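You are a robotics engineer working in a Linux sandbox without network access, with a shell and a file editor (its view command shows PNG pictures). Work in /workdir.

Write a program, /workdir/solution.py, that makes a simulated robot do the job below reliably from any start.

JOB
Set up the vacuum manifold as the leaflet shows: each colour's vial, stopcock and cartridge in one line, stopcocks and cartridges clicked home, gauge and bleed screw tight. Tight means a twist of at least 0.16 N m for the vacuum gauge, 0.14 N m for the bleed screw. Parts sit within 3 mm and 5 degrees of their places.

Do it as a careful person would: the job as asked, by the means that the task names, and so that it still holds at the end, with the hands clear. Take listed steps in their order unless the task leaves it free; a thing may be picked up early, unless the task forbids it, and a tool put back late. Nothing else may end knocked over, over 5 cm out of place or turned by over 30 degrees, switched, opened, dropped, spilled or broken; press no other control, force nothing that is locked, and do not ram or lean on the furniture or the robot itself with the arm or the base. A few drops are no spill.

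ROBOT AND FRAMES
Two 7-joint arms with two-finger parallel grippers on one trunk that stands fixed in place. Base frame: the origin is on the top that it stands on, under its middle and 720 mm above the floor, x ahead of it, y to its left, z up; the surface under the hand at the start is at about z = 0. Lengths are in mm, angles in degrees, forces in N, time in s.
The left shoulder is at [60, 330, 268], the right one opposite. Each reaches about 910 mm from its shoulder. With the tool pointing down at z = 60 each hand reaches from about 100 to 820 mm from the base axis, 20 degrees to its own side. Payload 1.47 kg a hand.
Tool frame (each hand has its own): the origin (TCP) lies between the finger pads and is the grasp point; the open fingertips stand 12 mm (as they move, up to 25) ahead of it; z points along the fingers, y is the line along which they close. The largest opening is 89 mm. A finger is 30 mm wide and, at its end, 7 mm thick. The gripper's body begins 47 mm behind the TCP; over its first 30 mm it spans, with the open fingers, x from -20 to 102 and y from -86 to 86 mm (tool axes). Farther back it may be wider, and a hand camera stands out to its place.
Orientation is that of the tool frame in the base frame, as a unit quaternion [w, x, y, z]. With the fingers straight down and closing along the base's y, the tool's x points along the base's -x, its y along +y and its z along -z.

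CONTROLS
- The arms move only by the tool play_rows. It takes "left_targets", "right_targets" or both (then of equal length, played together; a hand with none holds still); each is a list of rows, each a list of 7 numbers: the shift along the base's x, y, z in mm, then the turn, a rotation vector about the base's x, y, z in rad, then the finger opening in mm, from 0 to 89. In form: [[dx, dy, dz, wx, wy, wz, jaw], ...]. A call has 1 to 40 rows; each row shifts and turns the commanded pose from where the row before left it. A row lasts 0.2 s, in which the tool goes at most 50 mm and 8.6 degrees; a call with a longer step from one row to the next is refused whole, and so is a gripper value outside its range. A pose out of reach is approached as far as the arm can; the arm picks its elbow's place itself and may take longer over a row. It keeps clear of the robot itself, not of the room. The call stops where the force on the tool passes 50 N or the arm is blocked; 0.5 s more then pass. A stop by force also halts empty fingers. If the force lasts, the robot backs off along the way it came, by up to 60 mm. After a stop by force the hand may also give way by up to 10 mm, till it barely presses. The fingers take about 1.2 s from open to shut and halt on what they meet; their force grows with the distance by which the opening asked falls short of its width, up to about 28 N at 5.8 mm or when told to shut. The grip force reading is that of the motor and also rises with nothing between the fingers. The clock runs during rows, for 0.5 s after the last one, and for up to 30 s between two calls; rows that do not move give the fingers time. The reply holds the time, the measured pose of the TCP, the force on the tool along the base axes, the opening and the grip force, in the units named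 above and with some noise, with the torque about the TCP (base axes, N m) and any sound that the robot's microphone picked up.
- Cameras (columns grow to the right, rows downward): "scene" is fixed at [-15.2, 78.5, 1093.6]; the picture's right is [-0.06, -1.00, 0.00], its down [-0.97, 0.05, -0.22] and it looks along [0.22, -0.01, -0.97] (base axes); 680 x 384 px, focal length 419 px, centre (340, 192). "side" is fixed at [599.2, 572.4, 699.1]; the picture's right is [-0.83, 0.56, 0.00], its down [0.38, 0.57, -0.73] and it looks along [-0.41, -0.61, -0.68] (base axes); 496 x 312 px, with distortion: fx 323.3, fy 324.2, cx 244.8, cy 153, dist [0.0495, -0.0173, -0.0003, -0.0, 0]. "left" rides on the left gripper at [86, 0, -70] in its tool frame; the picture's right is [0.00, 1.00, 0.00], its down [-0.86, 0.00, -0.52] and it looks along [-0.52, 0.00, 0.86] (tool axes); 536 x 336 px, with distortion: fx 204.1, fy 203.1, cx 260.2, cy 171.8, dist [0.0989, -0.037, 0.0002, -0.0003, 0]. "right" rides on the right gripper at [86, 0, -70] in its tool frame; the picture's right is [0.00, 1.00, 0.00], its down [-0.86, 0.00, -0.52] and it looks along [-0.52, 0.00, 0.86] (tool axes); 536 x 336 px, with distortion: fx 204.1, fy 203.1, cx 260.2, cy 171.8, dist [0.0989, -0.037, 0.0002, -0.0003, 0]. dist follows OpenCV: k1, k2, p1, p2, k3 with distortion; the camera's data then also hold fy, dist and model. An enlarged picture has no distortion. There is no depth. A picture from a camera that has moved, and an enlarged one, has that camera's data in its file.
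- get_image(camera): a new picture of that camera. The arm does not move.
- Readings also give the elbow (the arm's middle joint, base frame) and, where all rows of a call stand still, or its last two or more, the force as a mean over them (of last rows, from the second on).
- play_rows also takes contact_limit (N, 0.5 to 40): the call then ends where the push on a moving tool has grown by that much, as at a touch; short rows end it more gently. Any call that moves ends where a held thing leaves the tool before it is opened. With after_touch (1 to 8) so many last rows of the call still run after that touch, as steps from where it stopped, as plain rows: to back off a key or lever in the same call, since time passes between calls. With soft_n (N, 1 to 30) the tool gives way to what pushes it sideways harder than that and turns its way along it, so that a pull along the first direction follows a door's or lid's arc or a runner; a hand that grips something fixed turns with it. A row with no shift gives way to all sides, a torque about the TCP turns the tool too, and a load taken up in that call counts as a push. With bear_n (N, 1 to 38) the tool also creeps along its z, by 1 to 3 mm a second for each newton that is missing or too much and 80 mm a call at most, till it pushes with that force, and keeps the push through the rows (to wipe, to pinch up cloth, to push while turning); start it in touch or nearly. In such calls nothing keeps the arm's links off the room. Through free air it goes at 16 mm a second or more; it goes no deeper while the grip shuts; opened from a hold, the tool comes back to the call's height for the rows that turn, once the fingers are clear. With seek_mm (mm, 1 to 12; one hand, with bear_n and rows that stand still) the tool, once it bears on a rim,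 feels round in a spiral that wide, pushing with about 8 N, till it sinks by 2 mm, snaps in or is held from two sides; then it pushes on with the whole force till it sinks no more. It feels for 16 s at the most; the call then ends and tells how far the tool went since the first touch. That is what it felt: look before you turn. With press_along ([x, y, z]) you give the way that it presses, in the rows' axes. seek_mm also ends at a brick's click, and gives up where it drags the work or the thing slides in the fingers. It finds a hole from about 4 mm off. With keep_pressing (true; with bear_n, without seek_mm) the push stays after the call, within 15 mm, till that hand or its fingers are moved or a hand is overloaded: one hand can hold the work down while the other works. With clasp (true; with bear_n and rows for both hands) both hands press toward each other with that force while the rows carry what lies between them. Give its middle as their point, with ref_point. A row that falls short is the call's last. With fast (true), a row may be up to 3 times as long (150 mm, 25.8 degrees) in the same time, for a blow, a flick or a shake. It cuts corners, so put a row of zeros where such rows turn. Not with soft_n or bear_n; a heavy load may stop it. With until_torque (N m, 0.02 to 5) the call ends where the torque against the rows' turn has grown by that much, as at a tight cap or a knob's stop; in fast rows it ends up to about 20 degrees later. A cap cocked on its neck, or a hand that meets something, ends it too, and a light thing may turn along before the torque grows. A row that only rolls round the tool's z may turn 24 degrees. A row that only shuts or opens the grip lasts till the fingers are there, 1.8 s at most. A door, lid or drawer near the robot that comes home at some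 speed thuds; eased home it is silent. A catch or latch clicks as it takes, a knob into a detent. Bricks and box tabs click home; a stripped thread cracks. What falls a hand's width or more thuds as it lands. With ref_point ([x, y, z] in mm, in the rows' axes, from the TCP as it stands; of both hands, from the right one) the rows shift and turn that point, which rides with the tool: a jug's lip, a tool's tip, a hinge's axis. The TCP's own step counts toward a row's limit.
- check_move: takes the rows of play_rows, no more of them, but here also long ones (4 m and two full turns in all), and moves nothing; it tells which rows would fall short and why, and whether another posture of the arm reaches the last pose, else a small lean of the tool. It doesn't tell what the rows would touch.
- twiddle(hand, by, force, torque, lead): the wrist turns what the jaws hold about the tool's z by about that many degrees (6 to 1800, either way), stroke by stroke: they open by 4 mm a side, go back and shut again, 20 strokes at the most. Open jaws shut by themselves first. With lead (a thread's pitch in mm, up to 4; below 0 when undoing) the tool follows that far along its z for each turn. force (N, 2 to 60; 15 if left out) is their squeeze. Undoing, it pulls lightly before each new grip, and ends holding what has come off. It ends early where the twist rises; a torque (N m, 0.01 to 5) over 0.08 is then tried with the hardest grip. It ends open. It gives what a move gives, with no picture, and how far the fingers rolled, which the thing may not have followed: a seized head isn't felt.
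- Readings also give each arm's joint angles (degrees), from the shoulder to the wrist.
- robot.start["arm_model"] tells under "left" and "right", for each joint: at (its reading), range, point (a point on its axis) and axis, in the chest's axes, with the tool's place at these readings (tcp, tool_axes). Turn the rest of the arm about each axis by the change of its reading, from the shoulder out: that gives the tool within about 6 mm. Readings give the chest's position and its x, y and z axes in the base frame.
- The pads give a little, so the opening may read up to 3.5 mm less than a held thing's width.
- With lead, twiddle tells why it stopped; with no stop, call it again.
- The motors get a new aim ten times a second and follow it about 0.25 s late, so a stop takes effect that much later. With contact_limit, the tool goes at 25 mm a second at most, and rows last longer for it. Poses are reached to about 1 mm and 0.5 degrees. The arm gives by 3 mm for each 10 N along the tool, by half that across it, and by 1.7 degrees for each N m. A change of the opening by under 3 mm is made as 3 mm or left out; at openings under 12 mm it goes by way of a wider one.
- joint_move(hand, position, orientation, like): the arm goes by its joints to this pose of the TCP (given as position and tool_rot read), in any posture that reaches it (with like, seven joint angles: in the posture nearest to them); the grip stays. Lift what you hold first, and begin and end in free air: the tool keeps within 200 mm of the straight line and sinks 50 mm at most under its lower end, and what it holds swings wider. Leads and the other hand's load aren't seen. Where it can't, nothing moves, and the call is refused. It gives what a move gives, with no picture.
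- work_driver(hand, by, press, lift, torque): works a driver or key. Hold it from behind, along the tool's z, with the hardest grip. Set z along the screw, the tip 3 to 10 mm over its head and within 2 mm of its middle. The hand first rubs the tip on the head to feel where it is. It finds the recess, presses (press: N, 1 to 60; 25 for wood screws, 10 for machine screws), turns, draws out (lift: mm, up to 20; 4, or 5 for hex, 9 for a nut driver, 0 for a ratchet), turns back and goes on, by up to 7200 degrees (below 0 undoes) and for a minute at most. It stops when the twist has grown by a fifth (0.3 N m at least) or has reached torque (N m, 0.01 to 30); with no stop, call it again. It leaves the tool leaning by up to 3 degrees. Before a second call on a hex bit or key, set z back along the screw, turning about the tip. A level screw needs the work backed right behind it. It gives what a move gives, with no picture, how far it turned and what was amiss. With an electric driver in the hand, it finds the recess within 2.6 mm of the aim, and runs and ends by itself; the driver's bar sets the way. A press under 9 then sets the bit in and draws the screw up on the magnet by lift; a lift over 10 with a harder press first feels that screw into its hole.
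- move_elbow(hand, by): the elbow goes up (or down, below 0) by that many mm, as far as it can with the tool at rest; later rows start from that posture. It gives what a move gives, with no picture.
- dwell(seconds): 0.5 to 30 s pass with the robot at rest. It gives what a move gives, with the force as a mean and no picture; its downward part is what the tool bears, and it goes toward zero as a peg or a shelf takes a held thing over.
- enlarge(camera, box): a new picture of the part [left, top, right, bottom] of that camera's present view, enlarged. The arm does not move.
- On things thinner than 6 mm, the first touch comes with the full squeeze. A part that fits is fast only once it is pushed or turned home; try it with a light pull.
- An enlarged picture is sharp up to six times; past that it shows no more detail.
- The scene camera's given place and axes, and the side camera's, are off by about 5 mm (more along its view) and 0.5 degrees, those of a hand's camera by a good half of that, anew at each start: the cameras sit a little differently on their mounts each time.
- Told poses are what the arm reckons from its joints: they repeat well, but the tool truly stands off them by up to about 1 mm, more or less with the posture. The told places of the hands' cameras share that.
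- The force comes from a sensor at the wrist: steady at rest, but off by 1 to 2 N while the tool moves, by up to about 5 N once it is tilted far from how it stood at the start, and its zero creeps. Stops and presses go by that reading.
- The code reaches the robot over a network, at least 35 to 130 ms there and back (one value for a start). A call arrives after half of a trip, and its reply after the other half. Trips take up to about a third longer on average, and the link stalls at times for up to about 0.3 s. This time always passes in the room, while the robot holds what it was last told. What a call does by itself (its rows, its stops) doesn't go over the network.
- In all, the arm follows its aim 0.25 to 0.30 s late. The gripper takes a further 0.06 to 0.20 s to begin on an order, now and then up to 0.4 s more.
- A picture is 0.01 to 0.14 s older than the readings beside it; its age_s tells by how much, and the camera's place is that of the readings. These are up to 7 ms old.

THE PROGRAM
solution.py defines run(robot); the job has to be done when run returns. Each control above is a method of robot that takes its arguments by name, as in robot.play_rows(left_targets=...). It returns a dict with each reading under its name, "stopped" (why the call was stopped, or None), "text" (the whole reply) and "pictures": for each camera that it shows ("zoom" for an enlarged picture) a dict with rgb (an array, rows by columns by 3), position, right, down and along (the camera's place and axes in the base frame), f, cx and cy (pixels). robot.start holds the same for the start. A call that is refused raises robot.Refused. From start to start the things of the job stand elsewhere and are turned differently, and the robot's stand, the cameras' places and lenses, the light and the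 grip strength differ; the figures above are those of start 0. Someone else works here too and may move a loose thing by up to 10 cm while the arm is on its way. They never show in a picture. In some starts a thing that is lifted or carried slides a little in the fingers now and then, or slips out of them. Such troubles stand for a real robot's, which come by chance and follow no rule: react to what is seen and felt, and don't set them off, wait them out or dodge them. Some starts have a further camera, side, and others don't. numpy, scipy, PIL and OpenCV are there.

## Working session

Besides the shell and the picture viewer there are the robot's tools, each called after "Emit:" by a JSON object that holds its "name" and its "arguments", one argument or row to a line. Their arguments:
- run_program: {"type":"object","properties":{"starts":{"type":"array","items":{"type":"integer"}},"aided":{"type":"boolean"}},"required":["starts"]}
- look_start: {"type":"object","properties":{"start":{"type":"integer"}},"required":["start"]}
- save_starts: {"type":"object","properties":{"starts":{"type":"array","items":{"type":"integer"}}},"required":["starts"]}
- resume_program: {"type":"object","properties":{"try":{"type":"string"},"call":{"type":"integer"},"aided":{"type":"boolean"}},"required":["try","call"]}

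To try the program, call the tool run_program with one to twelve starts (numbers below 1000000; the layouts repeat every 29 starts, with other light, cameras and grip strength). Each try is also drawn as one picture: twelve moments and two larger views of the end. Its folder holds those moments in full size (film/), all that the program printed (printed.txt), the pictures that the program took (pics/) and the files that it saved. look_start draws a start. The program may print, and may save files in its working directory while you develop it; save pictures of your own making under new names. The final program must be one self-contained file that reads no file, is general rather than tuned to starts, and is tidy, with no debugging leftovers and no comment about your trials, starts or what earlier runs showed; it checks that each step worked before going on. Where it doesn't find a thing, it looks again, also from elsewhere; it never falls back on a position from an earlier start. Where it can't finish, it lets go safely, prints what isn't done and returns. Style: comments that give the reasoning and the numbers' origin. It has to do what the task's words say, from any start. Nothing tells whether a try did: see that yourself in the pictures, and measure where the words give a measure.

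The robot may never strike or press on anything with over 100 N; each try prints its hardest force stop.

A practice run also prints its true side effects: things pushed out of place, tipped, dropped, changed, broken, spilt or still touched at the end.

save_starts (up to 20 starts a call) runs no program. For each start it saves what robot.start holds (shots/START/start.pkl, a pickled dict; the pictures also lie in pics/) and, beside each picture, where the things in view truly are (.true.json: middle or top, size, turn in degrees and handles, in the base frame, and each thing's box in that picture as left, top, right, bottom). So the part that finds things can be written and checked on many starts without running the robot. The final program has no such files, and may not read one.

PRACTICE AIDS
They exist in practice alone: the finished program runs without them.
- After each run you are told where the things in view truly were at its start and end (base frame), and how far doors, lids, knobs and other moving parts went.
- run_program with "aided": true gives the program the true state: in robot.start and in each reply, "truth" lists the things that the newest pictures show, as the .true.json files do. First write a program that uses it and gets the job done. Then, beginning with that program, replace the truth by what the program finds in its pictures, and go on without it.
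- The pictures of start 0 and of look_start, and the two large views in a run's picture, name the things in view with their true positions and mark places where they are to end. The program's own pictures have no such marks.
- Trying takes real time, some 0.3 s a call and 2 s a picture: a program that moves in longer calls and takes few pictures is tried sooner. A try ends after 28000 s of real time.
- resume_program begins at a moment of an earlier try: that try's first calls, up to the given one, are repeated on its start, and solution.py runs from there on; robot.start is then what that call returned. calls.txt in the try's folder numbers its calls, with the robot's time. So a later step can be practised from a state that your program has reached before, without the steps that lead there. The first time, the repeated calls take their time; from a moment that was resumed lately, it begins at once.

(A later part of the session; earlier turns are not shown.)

```bash
cd /workdir && cat dev/src/04_robot.py
```

```text
# ---------------------------------------------------------------------------------------------
# The robot: hands, arms and cameras
# ---------------------------------------------------------------------------------------------

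CAMERA_PLACE = np.array([86.3, 0, -70.3])       # in the tool's frame
HAND_SHAPES = {}


def finger_reach(opening):
    """How far the fingertips stand ahead of the TCP; each finger swings on a 55 mm link."""
    return np.sqrt(55 ** 2 - (max(opening - 18, 0) / 2) ** 2) - 29.5


def hand_shape(opening):
    """The hand at this opening in the tool's frame, and points on its surface."""
    opening = round(opening)
    if opening not in HAND_SHAPES:
        pad, tip, knuckle = opening / 2, finger_reach(opening), 56 + 0.34 * opening
        fingers = [Solid((-width, width), sorted((side * inner, side * outer)), (tip - far, tip - near))
                   for side in (-1, 1) for width, inner, outer, near, far in (
                       (15, pad, pad + 7, 0, 16), (16, pad, pad + 13, 16, 34),
                       (16, pad, pad + 18, 34, 70), (8, pad + 18, pad + 31, 42, 58),
                       (8, pad + 18, knuckle, 58, 95))]
        body = [Solid((-23, 23), (-53, 53), (-80, -47)), Solid((-33, 33), (-54, 54), (-150, -80)),
                Solid((-53, -33), (-20, 20), (-140, -78)),                  # the cable's socket
                Solid((70, 112), (-24, 24), (-104, -50), clear=True),       # the camera
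                Solid((33, 70), (-10, 10), (-135, -95), clear=True)]        # and its bracket
        points = np.concatenate([s.surface(7.6) for s in fingers] + [s.surface(16) for s in body])
        HAND_SHAPES[opening] = Shape(*fingers, *body), points
    return HAND_SHAPES[opening]


class Room:
    """What is known to stand on the bench."""

    def __init__(self):
        # The trunk is a foot, a plate and a mast that leans back by 16 degrees.
        self.things = [
            Thing("trunk", Shape(cylinder(46, (0, 90)), Solid((-115, 73), (-33, 33), (84, 110))), frame()),
            Thing("mast", Shape(Solid((-18, 18), (-28, 28), (0, 950))), frame((0, 0, 105), turn(Y, -16)))]

    def distance(self, points, skip=(), within=40):
        """Each point's distance from the nearest thing, cut off at within."""
        nearest = np.full(points.shape[:-1], float(within))
        for thing in self.things:
            if thing.pose is not None and thing not in skip:
                near = norm(points - thing.middle) < thing.shape.radius + within
                if near.any():
                    nearest[near] = np.minimum(nearest[near], thing.distance(points[near]))
        return nearest


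class Camera:
    def __init__(self, arm, lens):
        self.arm, self.lens = arm, lens
        self.size = np.array(lens["rgb"].shape[1::-1])
        self.correction = np.eye(4)     # from its told place to its true one
        self.gains = None

    def balance(self, rgb):
        """Gains that take the colour cast out; the first view is mostly of the blue-grey bench."""
        if self.gains is None:
            bench = np.median(rgb, (0, 1))
            self.gains = np.float32(bench.mean() / bench * (0.94, 1, 1.04))
        return self.gains

    def enlarge(self, middle, zoom):
        size = self.size / zoom
        corner = np.clip(middle - size / 2, 0, self.size - size)
        box = [int(v) for v in (*corner, *(corner + size))]
        reply = self.arm.robot.enlarge(camera=self.arm.name, box=box)
        keep_truth(reply)  # DEV
        return reply["pictures"]["zoom"]

    def panorama(self):
        """All that lies above the fingers in the picture, at about 1 mm a pixel from 500 mm."""
        return View([self.enlarge(self.size * (u, v), 2.5)
                     for v in (0.2, 0.53) for u in (0.2, 0.5, 0.8)], self)

    def look(self, point, span):
        """A view that is span mm high where the point is."""
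        lens, tool = self.lens, self.arm.pose
        mount = frame(CAMERA_PLACE, turn(Y, -31.2) @ turn(Z, 90))
        p = place(inverse(tool @ mount), point)
        flat = p[:2] / max(p[2], 1)
        spread = min(flat @ flat, 2)
        k1, k2 = lens["dist"][:2] if "dist" in lens else (0, 0)
        middle = lens["f"] * flat * (1 + k1 * spread + k2 * spread ** 2) + (lens["cx"], lens["cy"])
        zoom = np.clip(self.size[1] * p[2] / (lens["f"] * span), 1.05, 6)
        return View([self.enlarge(middle, zoom)], self)


def spin(radians, axis):
    return Rotation.from_rotvec(np.multiply.outer(radians, axis)).as_matrix()


class Arm:
    # The links as arm_model gives them, each in the frame of the joint before it, mm.
    UPPER, FORE, HAND = np.array([[52.5, 0, 293], [-77.5, 0, 342.5], [-76, 0, 246.8]])
    FLIP = np.diag([-1.0, -1, 1])
    # Balls that cover the arm: four from the shoulder to the elbow, four down the forearm, the
    # wrist, and two behind the hand.
    RADII = np.array([72, 62, 62, 72, 55, 50, 48, 48, 56, 46, 44])
    ENDS, END_RADII = np.array([(0, 0, -95), CAMERA_PLACE]), (55, 35)      # the gripper's body and the camera
    HIGH = 100          # joint moves keep the hand this high, over anything small and unnoticed
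    SHORT = 0.8         # rad: over so short a way, rows and joint moves take the links about alike

    def __init__(self, robot, name, room, readings):
        self.robot, self.name, self.room, self.readings = robot, name, room, readings
        model = robot.start["arm_model"][name]
        self.shoulder = np.array(robot.start["chest position"]) + model["point"][0]
        self.side = np.sign(self.shoulder[1])
        self.resting_place = self.shoulder * (1, 1, 0) + (170, self.side * 380, 400)     # out of all views
        self.limits = np.radians(model["range"])
        # Folded farther than this, the elbow or the wrist would meet the arm itself; and with the
        # upper arm leaning farther back, joint_move tends to pick quite another posture.
        self.limits[1, 0], self.limits[3, 1], self.limits[5, 1] = np.radians([-62, 171, 142])
        # The left arm counts its four rolling joints the other way round.
        self.signs = np.array([-self.side, 1] * 3 + [-self.side])
        # The column and its cable socket, with the few mm that the controller keeps from them.
        self.base = Thing("base", Shape(cylinder(66, (0, 24)), cylinder(71, (24, 330)),
                                        Solid((-105, 0), (-40, 40), (0, 85))),
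                          frame(self.shoulder * (1, 1, 0)))
        room.things.append(self.base)
        self.camera = Camera(self, robot.start["pictures"][name])
        self.opening = min(self.gap, 89)
        self.other = None
        self.load = self.grip = None        # the part in the hand, and its pose in the tool's frame

    # -- readings

    def read(self, key):
        return np.array(self.readings[f"{self.name}_{key}"], float)

    @property
    def pose(self):
        return frame(self.read("position"), Rotation.from_quat(np.roll(self.read("tool_rot"), -1)).as_matrix())

    @property
    def joints(self):
        return np.radians(self.read("joint angles")) * self.signs

    @property
    def gap(self):
        return float(self.read("finger_gap"))

    def call(self, control, **arguments):
        try:
            reply = getattr(self.robot, control)(**arguments)
        except self.robot.Refused as refusal:
            raise NoWay(f"{control} was refused: {refusal}") from None
        self.readings.update(reply)
        trace(self, control, arguments, reply)  # DEV
        return reply

    # -- kinematics

    def forward(self, q):
        """The tool's pose and the balls' middles, for one posture or many."""
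        upper = spin(q[..., 0], Z) @ spin(q[..., 1], Y) @ spin(q[..., 2], Z)
        fore = upper @ spin(q[..., 3], Y)
        hand = fore @ spin(q[..., 4], Z) @ spin(q[..., 5], Y)
        elbow = self.shoulder + upper @ self.UPPER
        wrist = elbow + fore @ self.FORE
        tool = np.tile(np.eye(4), q.shape[:-1] + (1, 1))
        tool[..., :3, :3], tool[..., :3, 3] = hand @ spin(q[..., 6], Z) @ self.FLIP, wrist + hand @ self.HAND
        balls = ([self.shoulder + upper[..., 2] * k for k in (0, 100, 200)] + [elbow]
                 + [wrist - fore[..., 2] * k for k in (300, 225, 150, 75, 0)]
                 + [tool[..., :3, 3] - hand[..., 2] * k for k in (250, 185)])
        return tool, np.stack(balls, -2)

    def solutions(self, tool):
        """All postures for a pose: with the last joint given, the other six follow in closed form."""
        q7 = np.radians(np.arange(-168, 169, 2.0))
        hand = tool[:3, :3] @ self.FLIP @ spin(-q7, Z)
        span, pivot = tool[:3, 3] - hand @ self.HAND - self.shoulder, hand[:, :, 1]
        a, b = norm(self.UPPER), norm(self.FORE)
        found = []
        with np.errstate(invalid="ignore", divide="ignore"):
            # The elbow's angle follows from the wrist's distance. The forearm then has to lie
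            # square to the sixth joint's axis, which leaves two ways.
            q4 = (np.arccos(np.clip((norm(span) ** 2 - a * a - b * b) / (2 * a * b), -1, 1))
                  + np.arctan2(*self.UPPER[::2]) - np.arctan2(*self.FORE[::2]))
            inner = spin(-q4, Y) @ self.UPPER + self.FORE
            flat = span - (span * pivot).sum(1)[:, None] * pivot
            cosine = np.where(norm(span) < a + b - 8, inner[:, 2] / norm(flat), np.nan)[:, None]
            for way, over in itertools.product((1, -1), repeat=2):
                z = cosine * unit(flat) + way * np.sqrt(1 - cosine ** 2) * np.cross(pivot, unit(flat))
                x = (span - inner[:, 2:] * z) / inner[:, :1]
                fore = np.stack([x, np.cross(z, x), z], -1)
                u, w = fore @ spin(-q4, Y), fore.transpose(0, 2, 1) @ hand
                found.append(np.stack([
                    np.arctan2(over * u[:, 1, 2], over * u[:, 0, 2]), over * np.arccos(u[:, 2, 2]),
                    np.arctan2(over * u[:, 2, 1], -over * u[:, 2, 0]), q4,
                    np.arctan2(-w[:, 0, 1], w[:, 1, 1]), np.arctan2(-w[:, 2, 0], w[:, 2, 2]), q7], 1))
        q = np.concatenate(found)
        return q[(self.slack(q) > np.radians(5)).all(1)]

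    def slack(self, q):
        return np.minimum(q - self.limits[:, 0], self.limits[:, 1] - q)

    def link_clearance(self, q, beside=None):
        """For each posture, how far the links stay from the room, from the arm's own upper part
        and from the other arm, if that one's posture is given."""
        tool, balls = self.forward(q)
        room = self.room.distance(balls, (self.base, self.load), 100) - self.RADII
        column = self.base.distance(balls[:, 6:]) - self.RADII[6:]
        ends = tool[:, None, :3, 3] + self.ENDS @ tool[:, :3, :3].transpose(0, 2, 1)
        lower, radii = np.concatenate([balls[:, 7:], ends], 1), np.r_[self.RADII[7:], self.END_RADII]
        own = norm(lower[:, :, None] - balls[:, None, :3]) - radii[:, None] - self.RADII[:3]
        # The controller keeps all but the camera a further 80 mm from the other arm's column.
        gaps = [room.min(1), column.min(1), own.min((1, 2)), (balls[..., 2] - self.RADII).min(1) - 20,
                (self.other.base.distance(lower) - radii - (80, 80, 80, 80, 80, 40)).min(1)]
        if beside is not None:
            tool, others = self.other.forward(beside)
            others, radii = np.r_[others, place(tool, self.ENDS)], np.r_[self.RADII, self.END_RADII]
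            gaps.append((norm(balls[:, :, None] - others) - self.RADII[:, None] - radii).min((1, 2)) - 15)
        return np.min(gaps, 0)

    def posture(self, tool, like=None, beside=None):
        """The best clear posture for a pose, or None. Like another, or else the least contorted."""
        q = self.solutions(tool)
        if len(q):
            if like is None:
                cost = self.strain(q) + 0.15 * np.abs(q - self.joints).max(1)
            else:
                cost = norm(q - like)
            q = q[np.argsort(cost)][:150]
            q = q[self.link_clearance(q, beside) > 0]
        return q[0] if len(q) else None

    def strain(self, q):
        """Low with the elbow up, the forearm unrolled and every joint well within its range."""
        tight, sideways = np.maximum(0.45 - self.slack(q), 0), np.sin(q[..., 1]) * np.sin(q[..., 2])
        return 0.6 * q[..., 2] ** 2 + 2 * sideways ** 2 + 0.3 * q[..., 4] ** 2 + 4 * (tight ** 2).sum(-1)

    def postures(self, tools, beside=None):
        """Postures along a short way through these poses, each near the one before; or None."""
        chain = [self.posture(tools[0], None, beside)]
        for tool in tools[1:]:
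            if chain[-1] is not None:
                q = self.posture(tool, chain[-1], beside)
                chain.append(q if q is not None and np.abs(q - chain[-1]).max() < 0.9 else None)
        return None if chain[-1] is None else chain

    def outline(self):
        """Points on the hand and on what it holds, in the tool's frame."""
        points = hand_shape(self.gap)[1]
        return np.r_[points, place(self.grip, self.load.shape.surface(12))] if self.load else points

    def bodies(self):
        """The hand and what it holds, where they are now."""
        hand = Thing("hand", hand_shape(self.gap)[0], self.pose)
        return [hand, Thing("load", self.load.shape, hand.pose @ self.grip)] if self.load else [hand]

    def clearance_from(self, points):
        """How far these points stay from this arm as it stands, with its hand and load."""
        gaps = [(norm(points[:, None] - self.forward(self.joints)[1]) - self.RADII).min()]
        if norm(points - self.read("position")).min() < 220:
            gaps += [body.distance(points).min() for body in self.bodies()]
        return min(gaps)

    # -- moves by the joints

    def sweep(self, q, outline, berth):
        """For each posture in turn: the clearance of the whole arm, and the hand's lowest point."""
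        links = self.link_clearance(q, self.other.joints) + 15
        for tool, gap in zip(self.forward(q)[0], links):
            points = place(tool, outline)
            yield min(gap, self.room.distance(points, within=25).min(),
                      self.other.clearance_from(points[::3]) - berth), points[:, 2].min()

    def stations(self, q, rolls, count):
        """Postures to go by, near this one: raised, drawn in, tucked in high up, and chance ones."""
        tool, chance = self.forward(q)[0], np.random.default_rng(0)
        outward = (tool[:3, 3] - self.shoulder) * (1, 1, 0)
        steps = [rise * Z + draw * (unit(outward) * 380 - outward) for rise in (60, 140, 260) for draw in (0, 0.6)]
        steps += list(chance.uniform((-90, -90, 30), (90, 90, 200), (count // 3, 3)))
        found = [self.posture(shifted(tool, step), q) for step in steps]
        found += [np.array([np.arctan2(outward[1], outward[0]), -0.6, 0, 2.15, 0, 1.59, roll]) for roll in rolls]
        found += list(q + chance.normal(0, 0.35, (count, 7)))
        # High up, or with the tool pointing up, joint_move is apt to refuse.
        return [v for v in found if v is not None and self.slack(v).min() > 0.05
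                and (self.forward(v)[0][2, 2:] < (0.1, 500)).all()]

    def route(self, goal, berth, declined, margin, count):
        """Postures that lead to the goal on straight lines in joint space, or None."""
        start, outline = self.joints, self.outline()
        gaps, lows = zip(*self.sweep(np.array([start, goal]), outline, berth))
        if gaps[1] < 3:
            return None

        def clear(a, b):
            if any(norm(b - q) < 0.3 and (np.abs(b - a).max() > self.SHORT or norm(a - p) < 0.05) for p, q in declined):
                return False
            count = int(norm(np.diff(self.forward(np.linspace(a, b, 6))[0][:, :3, 3], axis=0)).sum() / 18
                        + np.abs(b - a).max() / 0.15) + 3
            q = np.linspace(a, b, count)
            q = q[np.argsort(np.abs(np.arange(count) - count / 2) % 4, kind="stable")]
            # An end that lies close to something lowers the demands, but only in its own vicinity.
            away = np.stack([norm(q - start), norm(q - goal)], 1)
            need_gap = np.minimum((np.array(gaps) - 1 + 20 * away).min(1), margin)
            need_low = np.minimum((np.array(lows) - 3 + 60 * away).min(1), self.HIGH)
            return all(gap >= g and low >= h for (gap, low), g, h in
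                       zip(self.sweep(q, outline, berth), need_gap, need_low))

        if clear(start, goal):
            return [goal]
        stations = [goal] + [q for end in (start, goal)
                             for q in self.stations(end, (start[6], goal[6]), count) if clear(q, q)]
        waiting = set(range(len(stations)))
        # What slips from the fingers bounces the farther, the higher it was carried.
        tolls = 0.3 + bool(self.load) * np.maximum(self.forward(np.array(stations))[0][:, 2, 3] - 180, 0) / 80

        def leg(way, k):
            yield norm(stations[k] - way[-1]) + norm(goal - stations[k]) - norm(goal - way[-1]) + tolls[k] * (k > 0)
            if k not in waiting or not clear(way[-1], stations[k]):
                return None
            waiting.remove(k)
            way = way + [stations[k]]
            return [leg(way, j) for j in waiting] if k else SimpleNamespace(way=way[1:])

        plan = cheapest(leg([start], k) for k in range(1, len(stations)))
        return plan and plan.way

    def travel(self, goal):
        """Go to a posture. The other arm makes way where it comes near and holds nothing."""
        if not (self.other.load or self.other.parked):
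            try:
                return self.take_route(goal, 60)
            except NoWay:
                self.other.park()
        self.take_route(goal)

    def take_route(self, goal, berth=10):
        """Follow a route, and work out another where the controller doesn't keep to it."""
        declined, target = [], self.forward(goal)[0]
        for _ in range(5):
            # A roomy way if there is one, or else a closer search for one that will just do.
            route = self.route(goal, berth, declined, 14, 12) or berth < 60 and self.route(goal, berth, declined, 7, 30)
            if not route:
                break
            missed = next((q for q in route if not self.swing(q)), goal)
            declined.append((self.joints, missed))
            if norm(place(inverse(target) @ self.pose, 100 * np.eye(3)) - 100 * np.eye(3)).max() < 10:
                return
        raise NoWay(f"the {self.name} arm has no clear way")

    def swing(self, goal):
        """A joint move, in halves where it would stray more than joint_move allows; says whether
        the arm ended in about this posture."""
        start = self.joints
        way = self.forward(np.linspace(start, goal, 9))[0]
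        tips, span = way[:, :3, 3], np.abs(goal - start).max()
        if (norm(tips - np.linspace(tips[0], tips[-1], 9)).max() > 150
                or tips[:, 2].min() < tips[[0, -1], 2].min() - 35):
            return self.swing((start + goal) / 2) and self.swing(goal)
        if span < 0.005:
            return True
        try:
            reply = self.call("joint_move", hand=self.name, position=tips[-1].tolist(),
                              orientation=np.roll(Rotation.from_matrix(way[-1, :3, :3]).as_quat(), 1).tolist(),
                              like=(np.degrees(goal) * self.signs).tolist())
            if reply["stopped"]:
                raise Setback(f"the {self.name} arm was stopped on its way: {reply['stopped']}")
        except NoWay:
            # What is refused whole often goes piece by piece. Rows go nearer to the robot than
            # joint moves, but leave the elbow to the controller, so they serve only for a short way.
            note('REFUSED', self.name, np.degrees(start).round(), np.degrees(goal).round(), tips[-1], way[-1, :3, 2], 'other', np.degrees(self.other.joints).round())  # DEV
            if span > self.SHORT:
                return self.swing((start + goal) / 2) and self.swing(goal)
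            if not self.reaches(*way[1:]):
                return False
            self.glide(*way[1:], step=45)
        return np.abs(self.joints - goal).max() < 0.45

    @property
    def parked(self):
        return norm(self.pose[:3, 3] - self.resting_place) < 20

    def park(self):
        """Swing out to the arm's own side, if there is a way."""
        options = [self.posture(frame(self.resting_place, pointing_down(yaw))) for yaw in range(0, 360, 45)]
        options = [q for q in options if q is not None]
        for q in sorted(options, key=lambda q: np.abs(q - self.joints).max() + self.strain(q))[:3]:
            with contextlib.suppress(NoWay):
                if not self.parked:
                    self.take_route(q)

    # -- moves along lines

    def rows(self, *goals, step=25, swivel=7):
        """Rows that lead through these poses, none longer than step or turning more than swivel."""
        rows = []
        for start, goal in zip((self.pose,) + goals, goals):
            shift = goal[:3, 3] - start[:3, 3]
            twist = Rotation.from_matrix(goal[:3, :3] @ start[:3, :3].T).as_rotvec()
            count = int(max(norm(shift) / step, np.degrees(norm(twist)) / swivel)) + 1
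            rows += [[*(shift / count).tolist(), *(twist / count).tolist(), float(self.opening)]] * count
        return rows

    def play(self, rows, **options):
        return self.call("play_rows", **{f"{self.name}_targets": rows}, **options)

    def reaches(self, *goals):
        """Whether the controller can take the tool through these poses on straight lines."""
        rows = self.rows(*goals, step=200, swivel=60)
        return "short" not in self.call("check_move", **{f"{self.name}_targets": rows})["text"]

    def glide(self, *goals, step=25):
        rows = self.rows(*goals, step=step)
        for k in range(0, len(rows), 40):
            reply = self.play(rows[k:k + 40])
            if reply["stopped"]:
                raise Setback(f"the {self.name} hand was stopped: {reply['stopped']}")

    def approach(self, plan):
        """Come down a plan's way as far as its last pose but one, with the other arm well clear."""
        points = np.r_[self.forward(plan.posture)[1], place(plan.way[0], self.outline()[::5])]
        if not self.other.load and self.other.clearance_from(points) < 120:
            self.other.park()
        self.travel(plan.posture)
        if not self.reaches(*plan.way[1::-1]):
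            raise NoWay(f"the {self.name} arm can't reach all the way")
        self.glide(plan.way[1])

    def withdraw(self):
        """Leave a tight place, upward or back along the tool, whichever leaves more room."""
        outline, way = self.outline(), [self.pose]

        def gap(tool):
            return self.room.distance(place(tool, outline)).min()

        while len(way) < 14 and (gap(way[-1]) < 14 or place(way[-1], outline)[:, 2].min() < 50):
            steps = [shifted(way[-1], 14 * unit(Z - k * way[0][:3, 2])) for k in (0, 1, 1000)]
            gaps = [min(gap(step), 8) - 0.3 * k for k, step in enumerate(steps)]
            way.append(steps[np.argmax(gaps)])
        if way[1:]:
            self.glide(*way[1:])

    def feel(self, goal, limit=4):
        """Go gently till something is touched; gives how far from the goal the tool stopped.

        A stop takes 0.25 s to act, so the last 10 mm, where a touch is likely, are taken slowly.
        """
        step = goal[:3, 3] - self.pose[:3, 3]
        last = unit(step) * min(norm(step), 10)
        rows = self.rows(shifted(goal, -last), step=max(4, norm(step) / 30))
        self.play(rows + [[*(last / 6).tolist(), 0, 0, 0, float(self.opening)]] * 6, contact_limit=limit)
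        return norm(goal[:3, 3] - self.pose[:3, 3])

    def nudge(self, step):
        self.play([[*np.asarray(step, float).tolist(), 0, 0, 0, float(self.opening)]])

    def press(self, force, unloaded, **options):
        """Creep straight down till the hand bears this force; gives what the replies said.

        The hand gives way to a side force of a third of that, so a chamfer can guide the part in.
        """
        text = ""
        for _ in range(4):
            reply = self.play([[0, 0, 0, 0, 0, 0, float(self.opening)]] * 10, bear_n=force,
                              press_along=[0, 0, -1], **(options or dict(soft_n=max(force / 3, 2))))
            text += reply["text"]
            if (self.read("ft_force") - unloaded)[2] > 0.7 * force or reply["stopped"]:
                break
        return text

    def ease(self, unloaded):
        """Take a push off again, or the hand would spring forward on letting go."""
        for _ in range(3):
            force = self.read("ft_force") - unloaded
            if force[2] < 2.5:
                break
            self.nudge((force - Z) * (0.1, 0.1, 0.25))      # a little under the arm's give, in mm per N

    def set_fingers(self, opening):
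        self.opening = min(opening, 89)
        self.play([[0, 0, 0, 0, 0, 0, float(self.opening)]])
```

```bash
cd /workdir && cat dev/src/07_job.py
```

```text
# ---------------------------------------------------------------------------------------------
# The job
# ---------------------------------------------------------------------------------------------

LIGHT_PUSH = 5      # well over the force sensor's error
FIRM_PUSH = 22      # the push fits click home at 10 to 15 N
PITCH = 0.9         # about that of both threads, which take three to six turns


def caught(part, width, gap):
    """Whether the fingers have stopped on the part. The pads give by up to 3.5 mm, and they may
    miss a stopcock's lever and close on its 13 mm body."""
    return (13 if part.kind == "stopcock" else width) - 4 < gap < width + 2


def centred(part, grip, gap):
    """The grip with the part's stem where the shut pads leave it: midway, but for a lever."""
    offset = -np.sign(grip[1, 0]) * max(gap - 13, 0) / 2 * (part.kind == "stopcock")
    return shifted(grip, (offset - place(grip, part.stem + part.length * Z)[1]) * Y)


class Job:
    def __init__(self, robot):
        room, readings = Room(), dict(robot.start)
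        self.arms = left, right = [Arm(robot, name, room, readings) for name in ("left", "right")]
        left.other, right.other = right, left
        self.room, self.scout = room, Scout(room, self.arms)
        self.planner = Planner(self.scout)
        self.attempt = None     # the part, arm and tool pose now being tried
        self.slack = set()      # the screws that have been set in but aren't yet tight
        self.misses = 0         # how often the present grip has let its part down

    def holder(self, part):
        return next((arm for arm in self.arms if arm.load is part), None)

    def undone(self, parts):
        return [p for p in parts if p not in self.scout.home or p in self.slack]

    # -- single stages

    def pick(self, part, aside=False):
        scout = self.scout
        before = part.pose
        side = 0 if before is None else before[1, 3]
        scout.examine(part, min(self.arms, key=lambda arm: -arm.side * side))
        offset = (part.pose - scout.seat(part, 0))[:3, 3]
        if part in self.slack and norm(offset[:2]) < 4 and abs(offset[2]) < part.mouth:
            return scout.home.add(part)     # it is in its port after all, and would take the lid along
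        self.planner.known.clear()
        plan = self.planner.picking(part, aside)
        tries = sum(p is part and norm((tool[:3, 3] - part.middle)[:2]) < 45 for p, _, tool in self.planner.failures)
        if plan is None or tries % 3 == 2:
            raking = self.planner.raking(part)
            if raking:
                return self.rake(part, raking)
        if plan is None:
            return self.make_room(part, aside)
        note('PICK', part.name, plan.arm.name, plan.use, 'cost', plan.cost, 'tool', plan.way[0], 'w', plan.width, plan.opening, 'grip', plan.grip, error(part, part.pose))  # DEV
        arm, pose = plan.arm, part.pose
        self.attempt = part, arm, plan.way[0]
        arm.set_fingers(plan.opening)
        arm.approach(plan)
        # A last look, with this arm's own error in it, also shows if the part was moved meanwhile.
        round_ = abs(pose[2, 2]) > 0.95 and len(part.spins) > 1
        seen = scout.track(part, [arm.camera.look(part.middle, 2 * part.shape.radius + 60)],
                           (5, 5, 0.05, 0.05, 0.05, 0.05 if round_ else 8), 0.4)
        tool = part.pose @ inverse(plan.grip)
        # Where something spoils the view from here, it must do that the part has twice been found there.
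        stayed = before is not None and norm(before[:3, 3] - pose[:3, 3]) < 2 and self.planner.distrust(*self.attempt)
        if norm(tool[:3, 3] - plan.way[0][:3, 3]) > 3.5 or not (seen or stayed):
            raise Setback(f"the {part.name} isn't where it was")
        arm.glide(tool @ frame(-55 * Z))
        short = arm.feel(tool)
        if short > 3:
            raise Setback(f"the fingers met something on their way to the {part.name}")
        arm.set_fingers(0)
        # A part that was met askew may turn square to the pads.
        if not (caught(part, plan.width, arm.gap) or (plan.use == "lay aside" and arm.gap > 9)):
            arm.set_fingers(plan.opening)
            raise Setback(f"the fingers didn't get the {part.name} right")
        arm.load, arm.grip, part.pose = part, inverse(arm.pose) @ part.pose, None
        arm.grip[1, 3] = plan.grip[1, 3]
        if plan.use != "lay aside":
            arm.grip = centred(part, arm.grip, arm.gap)
        self.misses = 2 * (plan.use == "lay aside")
        arm.withdraw()

    def rake(self, part, plan):
        arm = plan.arm
        note('RAKE', part.name, arm.name, 'cost', plan.cost, plan.way[0], *plan.sweep)  # DEV
        self.attempt = part, arm, plan.way[0]
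        arm.set_fingers(0)
        arm.approach(plan)
        if arm.feel(plan.way[0]) > 3 or any(arm.feel(goal, 6) > 10 for goal in plan.sweep):
            raise Setback(f"the fingers met something while they pushed the {part.name} clear")
        part.pose = shifted(part.pose, 1.15 * (plan.sweep[1] - plan.sweep[0])[:3, 3])
        self.planner.failures.append(self.attempt)      # should the part have stayed, push another way
        arm.withdraw()

    def make_room(self, part, aside):
        """No grip fits: lay the nearest loose neighbour aside."""
        near = [p for p in self.scout.loose() if p is not part and p.pose is not None
                and p.distance(part.middle) < part.shape.radius + 50]
        if aside or not near:
            raise Setback(f"the fingers have no room at the {part.name}")
        self.pick(min(near, key=lambda p: p.distance(part.middle)), aside=True)

    def lay_aside(self, arm):
        part, plan = arm.load, self.planner.staging(arm)
        if plan is None:
            raise Setback(f"there is no room to lay the {part.name} down")
        note('ASIDE', part.name, arm.name, plan.way[0])  # DEV
        self.planner.poor_grips.append((part, arm.grip))
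        self.attempt = part, arm, plan.way[0]
        arm.approach(plan)
        unloaded = arm.read("ft_force")
        # A part that touches down aslant swivels flat between the pads as the hand goes on down.
        arm.feel(shifted(plan.way[0], -3 * Z), 8)
        if plan.spare > 5:
            arm.feel(shifted(plan.way[0], -plan.spare * Z), max(8 - (arm.read("ft_force") - unloaded)[2], 1))
        arm.ease(unloaded)
        self.let_go(arm, arm.pose @ arm.grip)

    def let_go(self, arm, pose, margin=ROOMY):
        arm.load.pose, arm.load = pose, None
        arm.set_fingers(arm.gap + 2 * margin)
        arm.withdraw()

    def pass_over(self, giver, plan):
        scout, part, taker, held = self.scout, giver.load, giver.other, plan.held
        note('PASS', part.name, giver.name, plan.tool, 'cost', plan.cost, 'grip', held.grip)  # DEV
        self.attempt = part, giver, plan.tool
        taker.set_fingers(held.width + 2 * ROOMY)
        giver.travel(plan.postures[0])
        taker.travel(plan.postures[1])
        start, views = taker.pose, [scout.look_at_load(giver, giver)]
        try:
            for ahead in (25, 0):
                views.insert(0, scout.look_at_load(taker, giver))
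                if scout.fit_grip(giver, views) is None:
                    raise Setback(f"the {part.name} isn't seen in the hand")
                goal = self.planner.taking(giver, held)
                if goal is None or not taker.reaches(goal @ frame(-ahead * Z)):
                    raise Setback(f"the other hand can't get at the {part.name}")
                taker.glide(goal @ frame(-25 * Z))
            if taker.feel(goal) > 2.5:
                raise Setback(f"the hands met before the {part.name} was reached")
            grip = inverse(taker.pose) @ giver.pose @ giver.grip
            taker.set_fingers(0)
            if not caught(part, held.width, taker.gap):
                raise Setback(f"the other hand didn't get the {part.name} right")
        except Setback:
            taker.set_fingers(held.width + 2 * ROOMY)
            taker.glide(start)
            raise
        # The pads set the part square to them.
        axes, top = axes_along(grip[:3, 2] * (1, 0, 1), grip[:3, 0]), part.length * Z
        grip = frame(place(grip, top) - axes @ top, axes)
        taker.load, taker.grip, giver.load, self.misses = part, centred(part, grip, taker.gap), None, 0
        giver.set_fingers(giver.gap + 2 * ROOMY)
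        giver.glide(giver.pose @ frame(-80 * Z))
        giver.park()

    def set_in(self, arm, plan):
        scout, part = self.scout, arm.load
        note('SET', part.name, arm.name, plan.way[0], 'cost', plan.cost)  # DEV
        self.attempt = part, arm, plan.way[0]
        arm.approach(plan)
        if part is scout.lid:       # held over the tank, it would hide the rings
            arm.glide(shifted(arm.pose, 10 * Z - 70 * scout.tank.pose[:3, 1]))
        scout.follow(arm, place(scout.seat(part, 0), part.mouth * Z if part is not scout.lid else -45 * Z))
        scout.check_grip(arm)
        seat = scout.seat(part, plan.spin)
        tool = seat @ inverse(arm.grip)
        if angle(tool[:3, 2], plan.way[0][:3, 2]) > 5 or norm(tool[:3, 3] - plan.way[0][:3, 3]) > 12:
            note('SLID', part.name)  # DEV
            return      # it has slid in the fingers; the next stage plans for the grip as it is now

        def tip():
            return (arm.pose @ arm.grip)[:3, 3] - seat[:3, 3]

        arm.glide(shifted(tool, plan.way[1][:3, 3] - plan.way[0][:3, 3]))
        arm.call("dwell", seconds=0.5)
        unloaded = arm.read("ft_force")
        if arm.feel(shifted(tool, (part.mouth + 4) * Z)) > 3:
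            raise Setback(f"something is in the way of the {part.name}")
        arm.nudge(-tip() * (1, 1, 0))
        # A cartridge's tip is a close fit. The bleed screw's thread stops it 5 mm short of its seat.
        heard = arm.press(12 if part.kind == "cartridge" else LIGHT_PUSH, unloaded)
        entered = 6.2 if part.kind == "bleed" else min(part.mouth - 3, 4.5)
        note('  light', part.kind, tip())  # DEV
        if tip()[2] > entered and "snap" not in heard:      # it may be on the hole's rim
            # Under what it takes to click, since a stopcock turns as it feels round.
            heard += arm.press(7 if part.kind == "stopcock" else 9, unloaded, seek_mm=4)
            note('  seek', part.kind, tip())  # DEV
        done = tip()[2] < entered
        if part.kind == "stopcock" and "snap" not in heard:
            arm.ease(unloaded)
            self.aim_lever(arm, seat)
        if part.kind in ("stopcock", "cartridge"):
            for _ in range(2):
                if "snap" not in heard and tip()[2] < part.mouth:
                    heard += arm.press(FIRM_PUSH, unloaded)
                    note('  firm', part.kind, tip())  # DEV
            done = "snap" in heard
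        arm.ease(unloaded)
        if not (done or (part.kind not in ("vial", "lid") and self.holds_fast(arm, seat[:3, 3]))):
            raise Setback(f"the {part.name} didn't go in")
        if part.kind == "vial":
            self.stand_up(arm)
        if part.kind in TORQUES:
            self.slack.add(part)
        scout.home.add(part)
        self.let_go(arm, seat, plan.margin)
        if part.kind in ("vial", "lid"):
            self.confirm(arm, part)
        else: arm.camera.look(part.middle, 150); note('HOME', part.name, error(part, seat))  # DEV

    def holds_fast(self, arm, port):
        """Whether a part that seems not to be in is in after all; it would carry the lid off.

        The wrist hardly feels so light a load, so rise by 10 mm and see if the lid comes along.
        """
        start, before = arm.pose, self.scout.sight_manifold(arm.camera.look(port, 170))
        arm.glide(shifted(start, 10 * Z), step=3)
        after = self.scout.sight_manifold(arm.camera.look(port, 170))
        note('  HOLDS', before, after)  # DEV
        if before is None or (after is not None and norm(place(after @ inverse(before), port) - port) < 3):
            return False
        arm.glide(start, step=2)
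        return True

    def aim_lever(self, arm, seat):
        """A stopcock clicks home at any turn, and it may have turned while it found its port."""
        for allowed in (1, 1.5, 2, 2.5):        # degrees; the hand turns to within a half
            pose = self.scout.fit_lever(arm, arm.pose @ arm.grip, [self.scout.look_at_load(arm, arm)])
            arm.grip, lever = inverse(arm.pose) @ pose, seat[:3, :3].T @ pose[:3, 0]
            off = np.degrees(np.arctan2(lever[1], lever[0]))
            note('  lever', off)  # DEV
            if abs(off) < allowed:
                return
            arm.glide(*turned_copies(arm.pose, Z, [-off], arm.grip[:3, 3]))
        raise Setback(f"the lever of the {arm.load.name} doesn't come straight")

    def stand_up(self, arm):
        """Only its ring holds a vial, so it stays at whatever slant it is let go."""
        for _ in range(2):
            score, pose = self.scout.fit_in_ring(arm.load, [self.scout.look_at_load(arm, arm)])
            if score < IN_RING or angle(pose[:3, 2], Z) < 2.5:
                return
            arm.grip = inverse(arm.pose) @ pose
            upright = frame(self.scout.seat(arm.load, 0)[:3, 3] + Z / 2, axes_along(Z, pose[:3, 0]))
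            note('STAND UP', arm.load.name)  # DEV
            arm.glide(upright @ inverse(arm.grip))

    def tighten(self, part):
        """Turn a screw in by a good three turns at most, from a fresh grip that is deep and central."""
        scout, held = self.scout, top_hold(part, 90, part.head)
        plans = [(self.planner.seating(arm, part, held.grip, held.width), arm) for arm in self.arms]
        plans = [(plan.cost + norm(arm.pose[:3, 3] - part.middle) / 500, plan, arm) for plan, arm in plans if plan]
        if not plans:
            raise Setback(f"neither hand can get at the {part.name}")
        _, plan, arm = min(plans, key=lambda p: p[0])
        note('TIGHTEN', part.name, arm.name, plan.way[0], 'cost', plan.cost)  # DEV
        self.attempt = part, arm, plan.way[0]
        arm.set_fingers(held.width + 2 * ROOMY)
        arm.approach(plan)
        scout.follow(arm, part.middle)
        tool = scout.seat(part, plan.spin) @ inverse(held.grip)
        arm.glide(shifted(tool, plan.way[1][:3, 3] - plan.way[0][:3, 3]))
        if arm.feel(tool) > 3:
            raise Setback(f"the fingers met something on their way to the {part.name}")
        arm.set_fingers(0)
        if not caught(part, held.width, arm.gap):
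            arm.set_fingers(held.width + 2 * ROOMY)
            scout.home.remove(part)
            raise Setback(f"the {part.name} isn't in its port")
        reply = arm.call("twiddle", hand=arm.name, by=1200, force=15, torque=TORQUES[part.kind], lead=PITCH)
        arm.opening = arm.gap
        if "rose to the torque" in reply["text"]:
            self.slack.remove(part)
        arm.withdraw()

    def confirm(self, arm, part):
        """See that a vial or the lid sits right; the other parts click, or come tight."""
        scout, seat = self.scout, part.pose
        view = arm.camera.look(part.middle, 2 * part.shape.radius + 60)
        if part.kind == "vial":
            score, part.pose = scout.fit_in_ring(part, [view])
            right = score > IN_RING and angle(part.pose[:3, 2], Z) < 3.5
        else:
            right = scout.track(part, [view], (3, 3, 0.05, 0.05, 0.05, 1), 0.35) and norm((part.pose - seat)[:3, 3]) < 3
        note('CONFIRM', part.name, right)  # DEV
        if not right:
            scout.home.remove(part)
            raise Setback(f"the {part.name} doesn't sit right")
        part.pose = seat

    # -- the whole

    def advance(self, part):
        """Bring the part one stage nearer to its place."""
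        planner = self.planner
        planner.known.clear()
        arm = next((arm for arm in self.arms if arm.load), None)
        if arm is None:
            return self.tighten(part) if part in self.scout.home else self.pick(part)
        if arm.load is part and self.misses < 2:
            seating = planner.seating(arm, part, arm.grip, arm.gap)
            if seating:
                return self.set_in(arm, seating)
            meeting = angle(arm.grip[:3, 2], -Z) > 55 and planner.meeting(arm, part, arm.grip, arm.gap)
            if meeting:
                return self.pass_over(arm, meeting)
        self.lay_aside(arm)

    def recover(self, setback):
        """After a setback: see whether the load is still there, and get into free air."""
        print(setback)
        note('SETBACK', setback)  # DEV
        if self.attempt and setback.blame:
            self.planner.failures.append(self.attempt)
        self.misses += setback.blame
        for arm in self.arms:
            if arm.load:
                arm.set_fingers(0)
                if arm.gap < 5:     # it has slipped out: start to look for it under the hand
                    note('DROPPED', arm.load.name, arm.pose)  # DEV
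                    arm.load.pose, arm.load = levelled(arm.pose @ arm.grip, 0), None
                    arm.call("dwell", seconds=2)
            try:
                arm.withdraw()
            except Setback as further:
                print(further)

    def do_step(self, parts):
        """Set these parts in, those with most room first; says whether all are home."""
        scout, stages = self.scout, dict.fromkeys(parts, 0)

        def crowding(part):
            return 0 if part.pose is None else -self.room.distance(part.middle[None], (part, *scout.holders), 150)[0]

        while True:
            # A part takes three stages, or five if it is laid aside first. The rest is for setbacks.
            waiting = [p for p in self.undone(parts) if stages[p] < 24]
            if not waiting:
                return not self.undone(parts)
            part = min(waiting, key=lambda p: (not self.holder(p), stages[p] // 6, p not in self.slack, crowding(p)))
            stages[part] += 1
            self.attempt = None
            try:
                self.advance(part)
            except Setback as setback:
                stages[part] += 1
                self.recover(setback)

    def clear_away(self):
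        for arm in self.arms:
            try:
                if arm.load:
                    self.planner.known.clear()
                    self.lay_aside(arm)
                arm.withdraw()
                arm.park()
            except Setback as setback:
                print(setback)

    def look_around(self):
        for _ in range(3):
            try:
                return self.scout.survey()
            except Setback as setback:
                self.recover(setback)
        return False

    def work(self):
        scout = self.scout
        if self.look_around():
            for kinds in (("vial",), ("lid",), ("gauge", "bleed"), ("stopcock",), ("cartridge",)):
                if not self.do_step([p for p in scout.parts + [scout.lid] if p.kind in kinds]):
                    break
        self.clear_away()
        missing = [p.name for p in self.undone(scout.parts + [scout.lid])]
        print("Not done: " + ", ".join(missing) if missing else "The manifold is set up.")


def run(robot):
    Job(robot).work()
```

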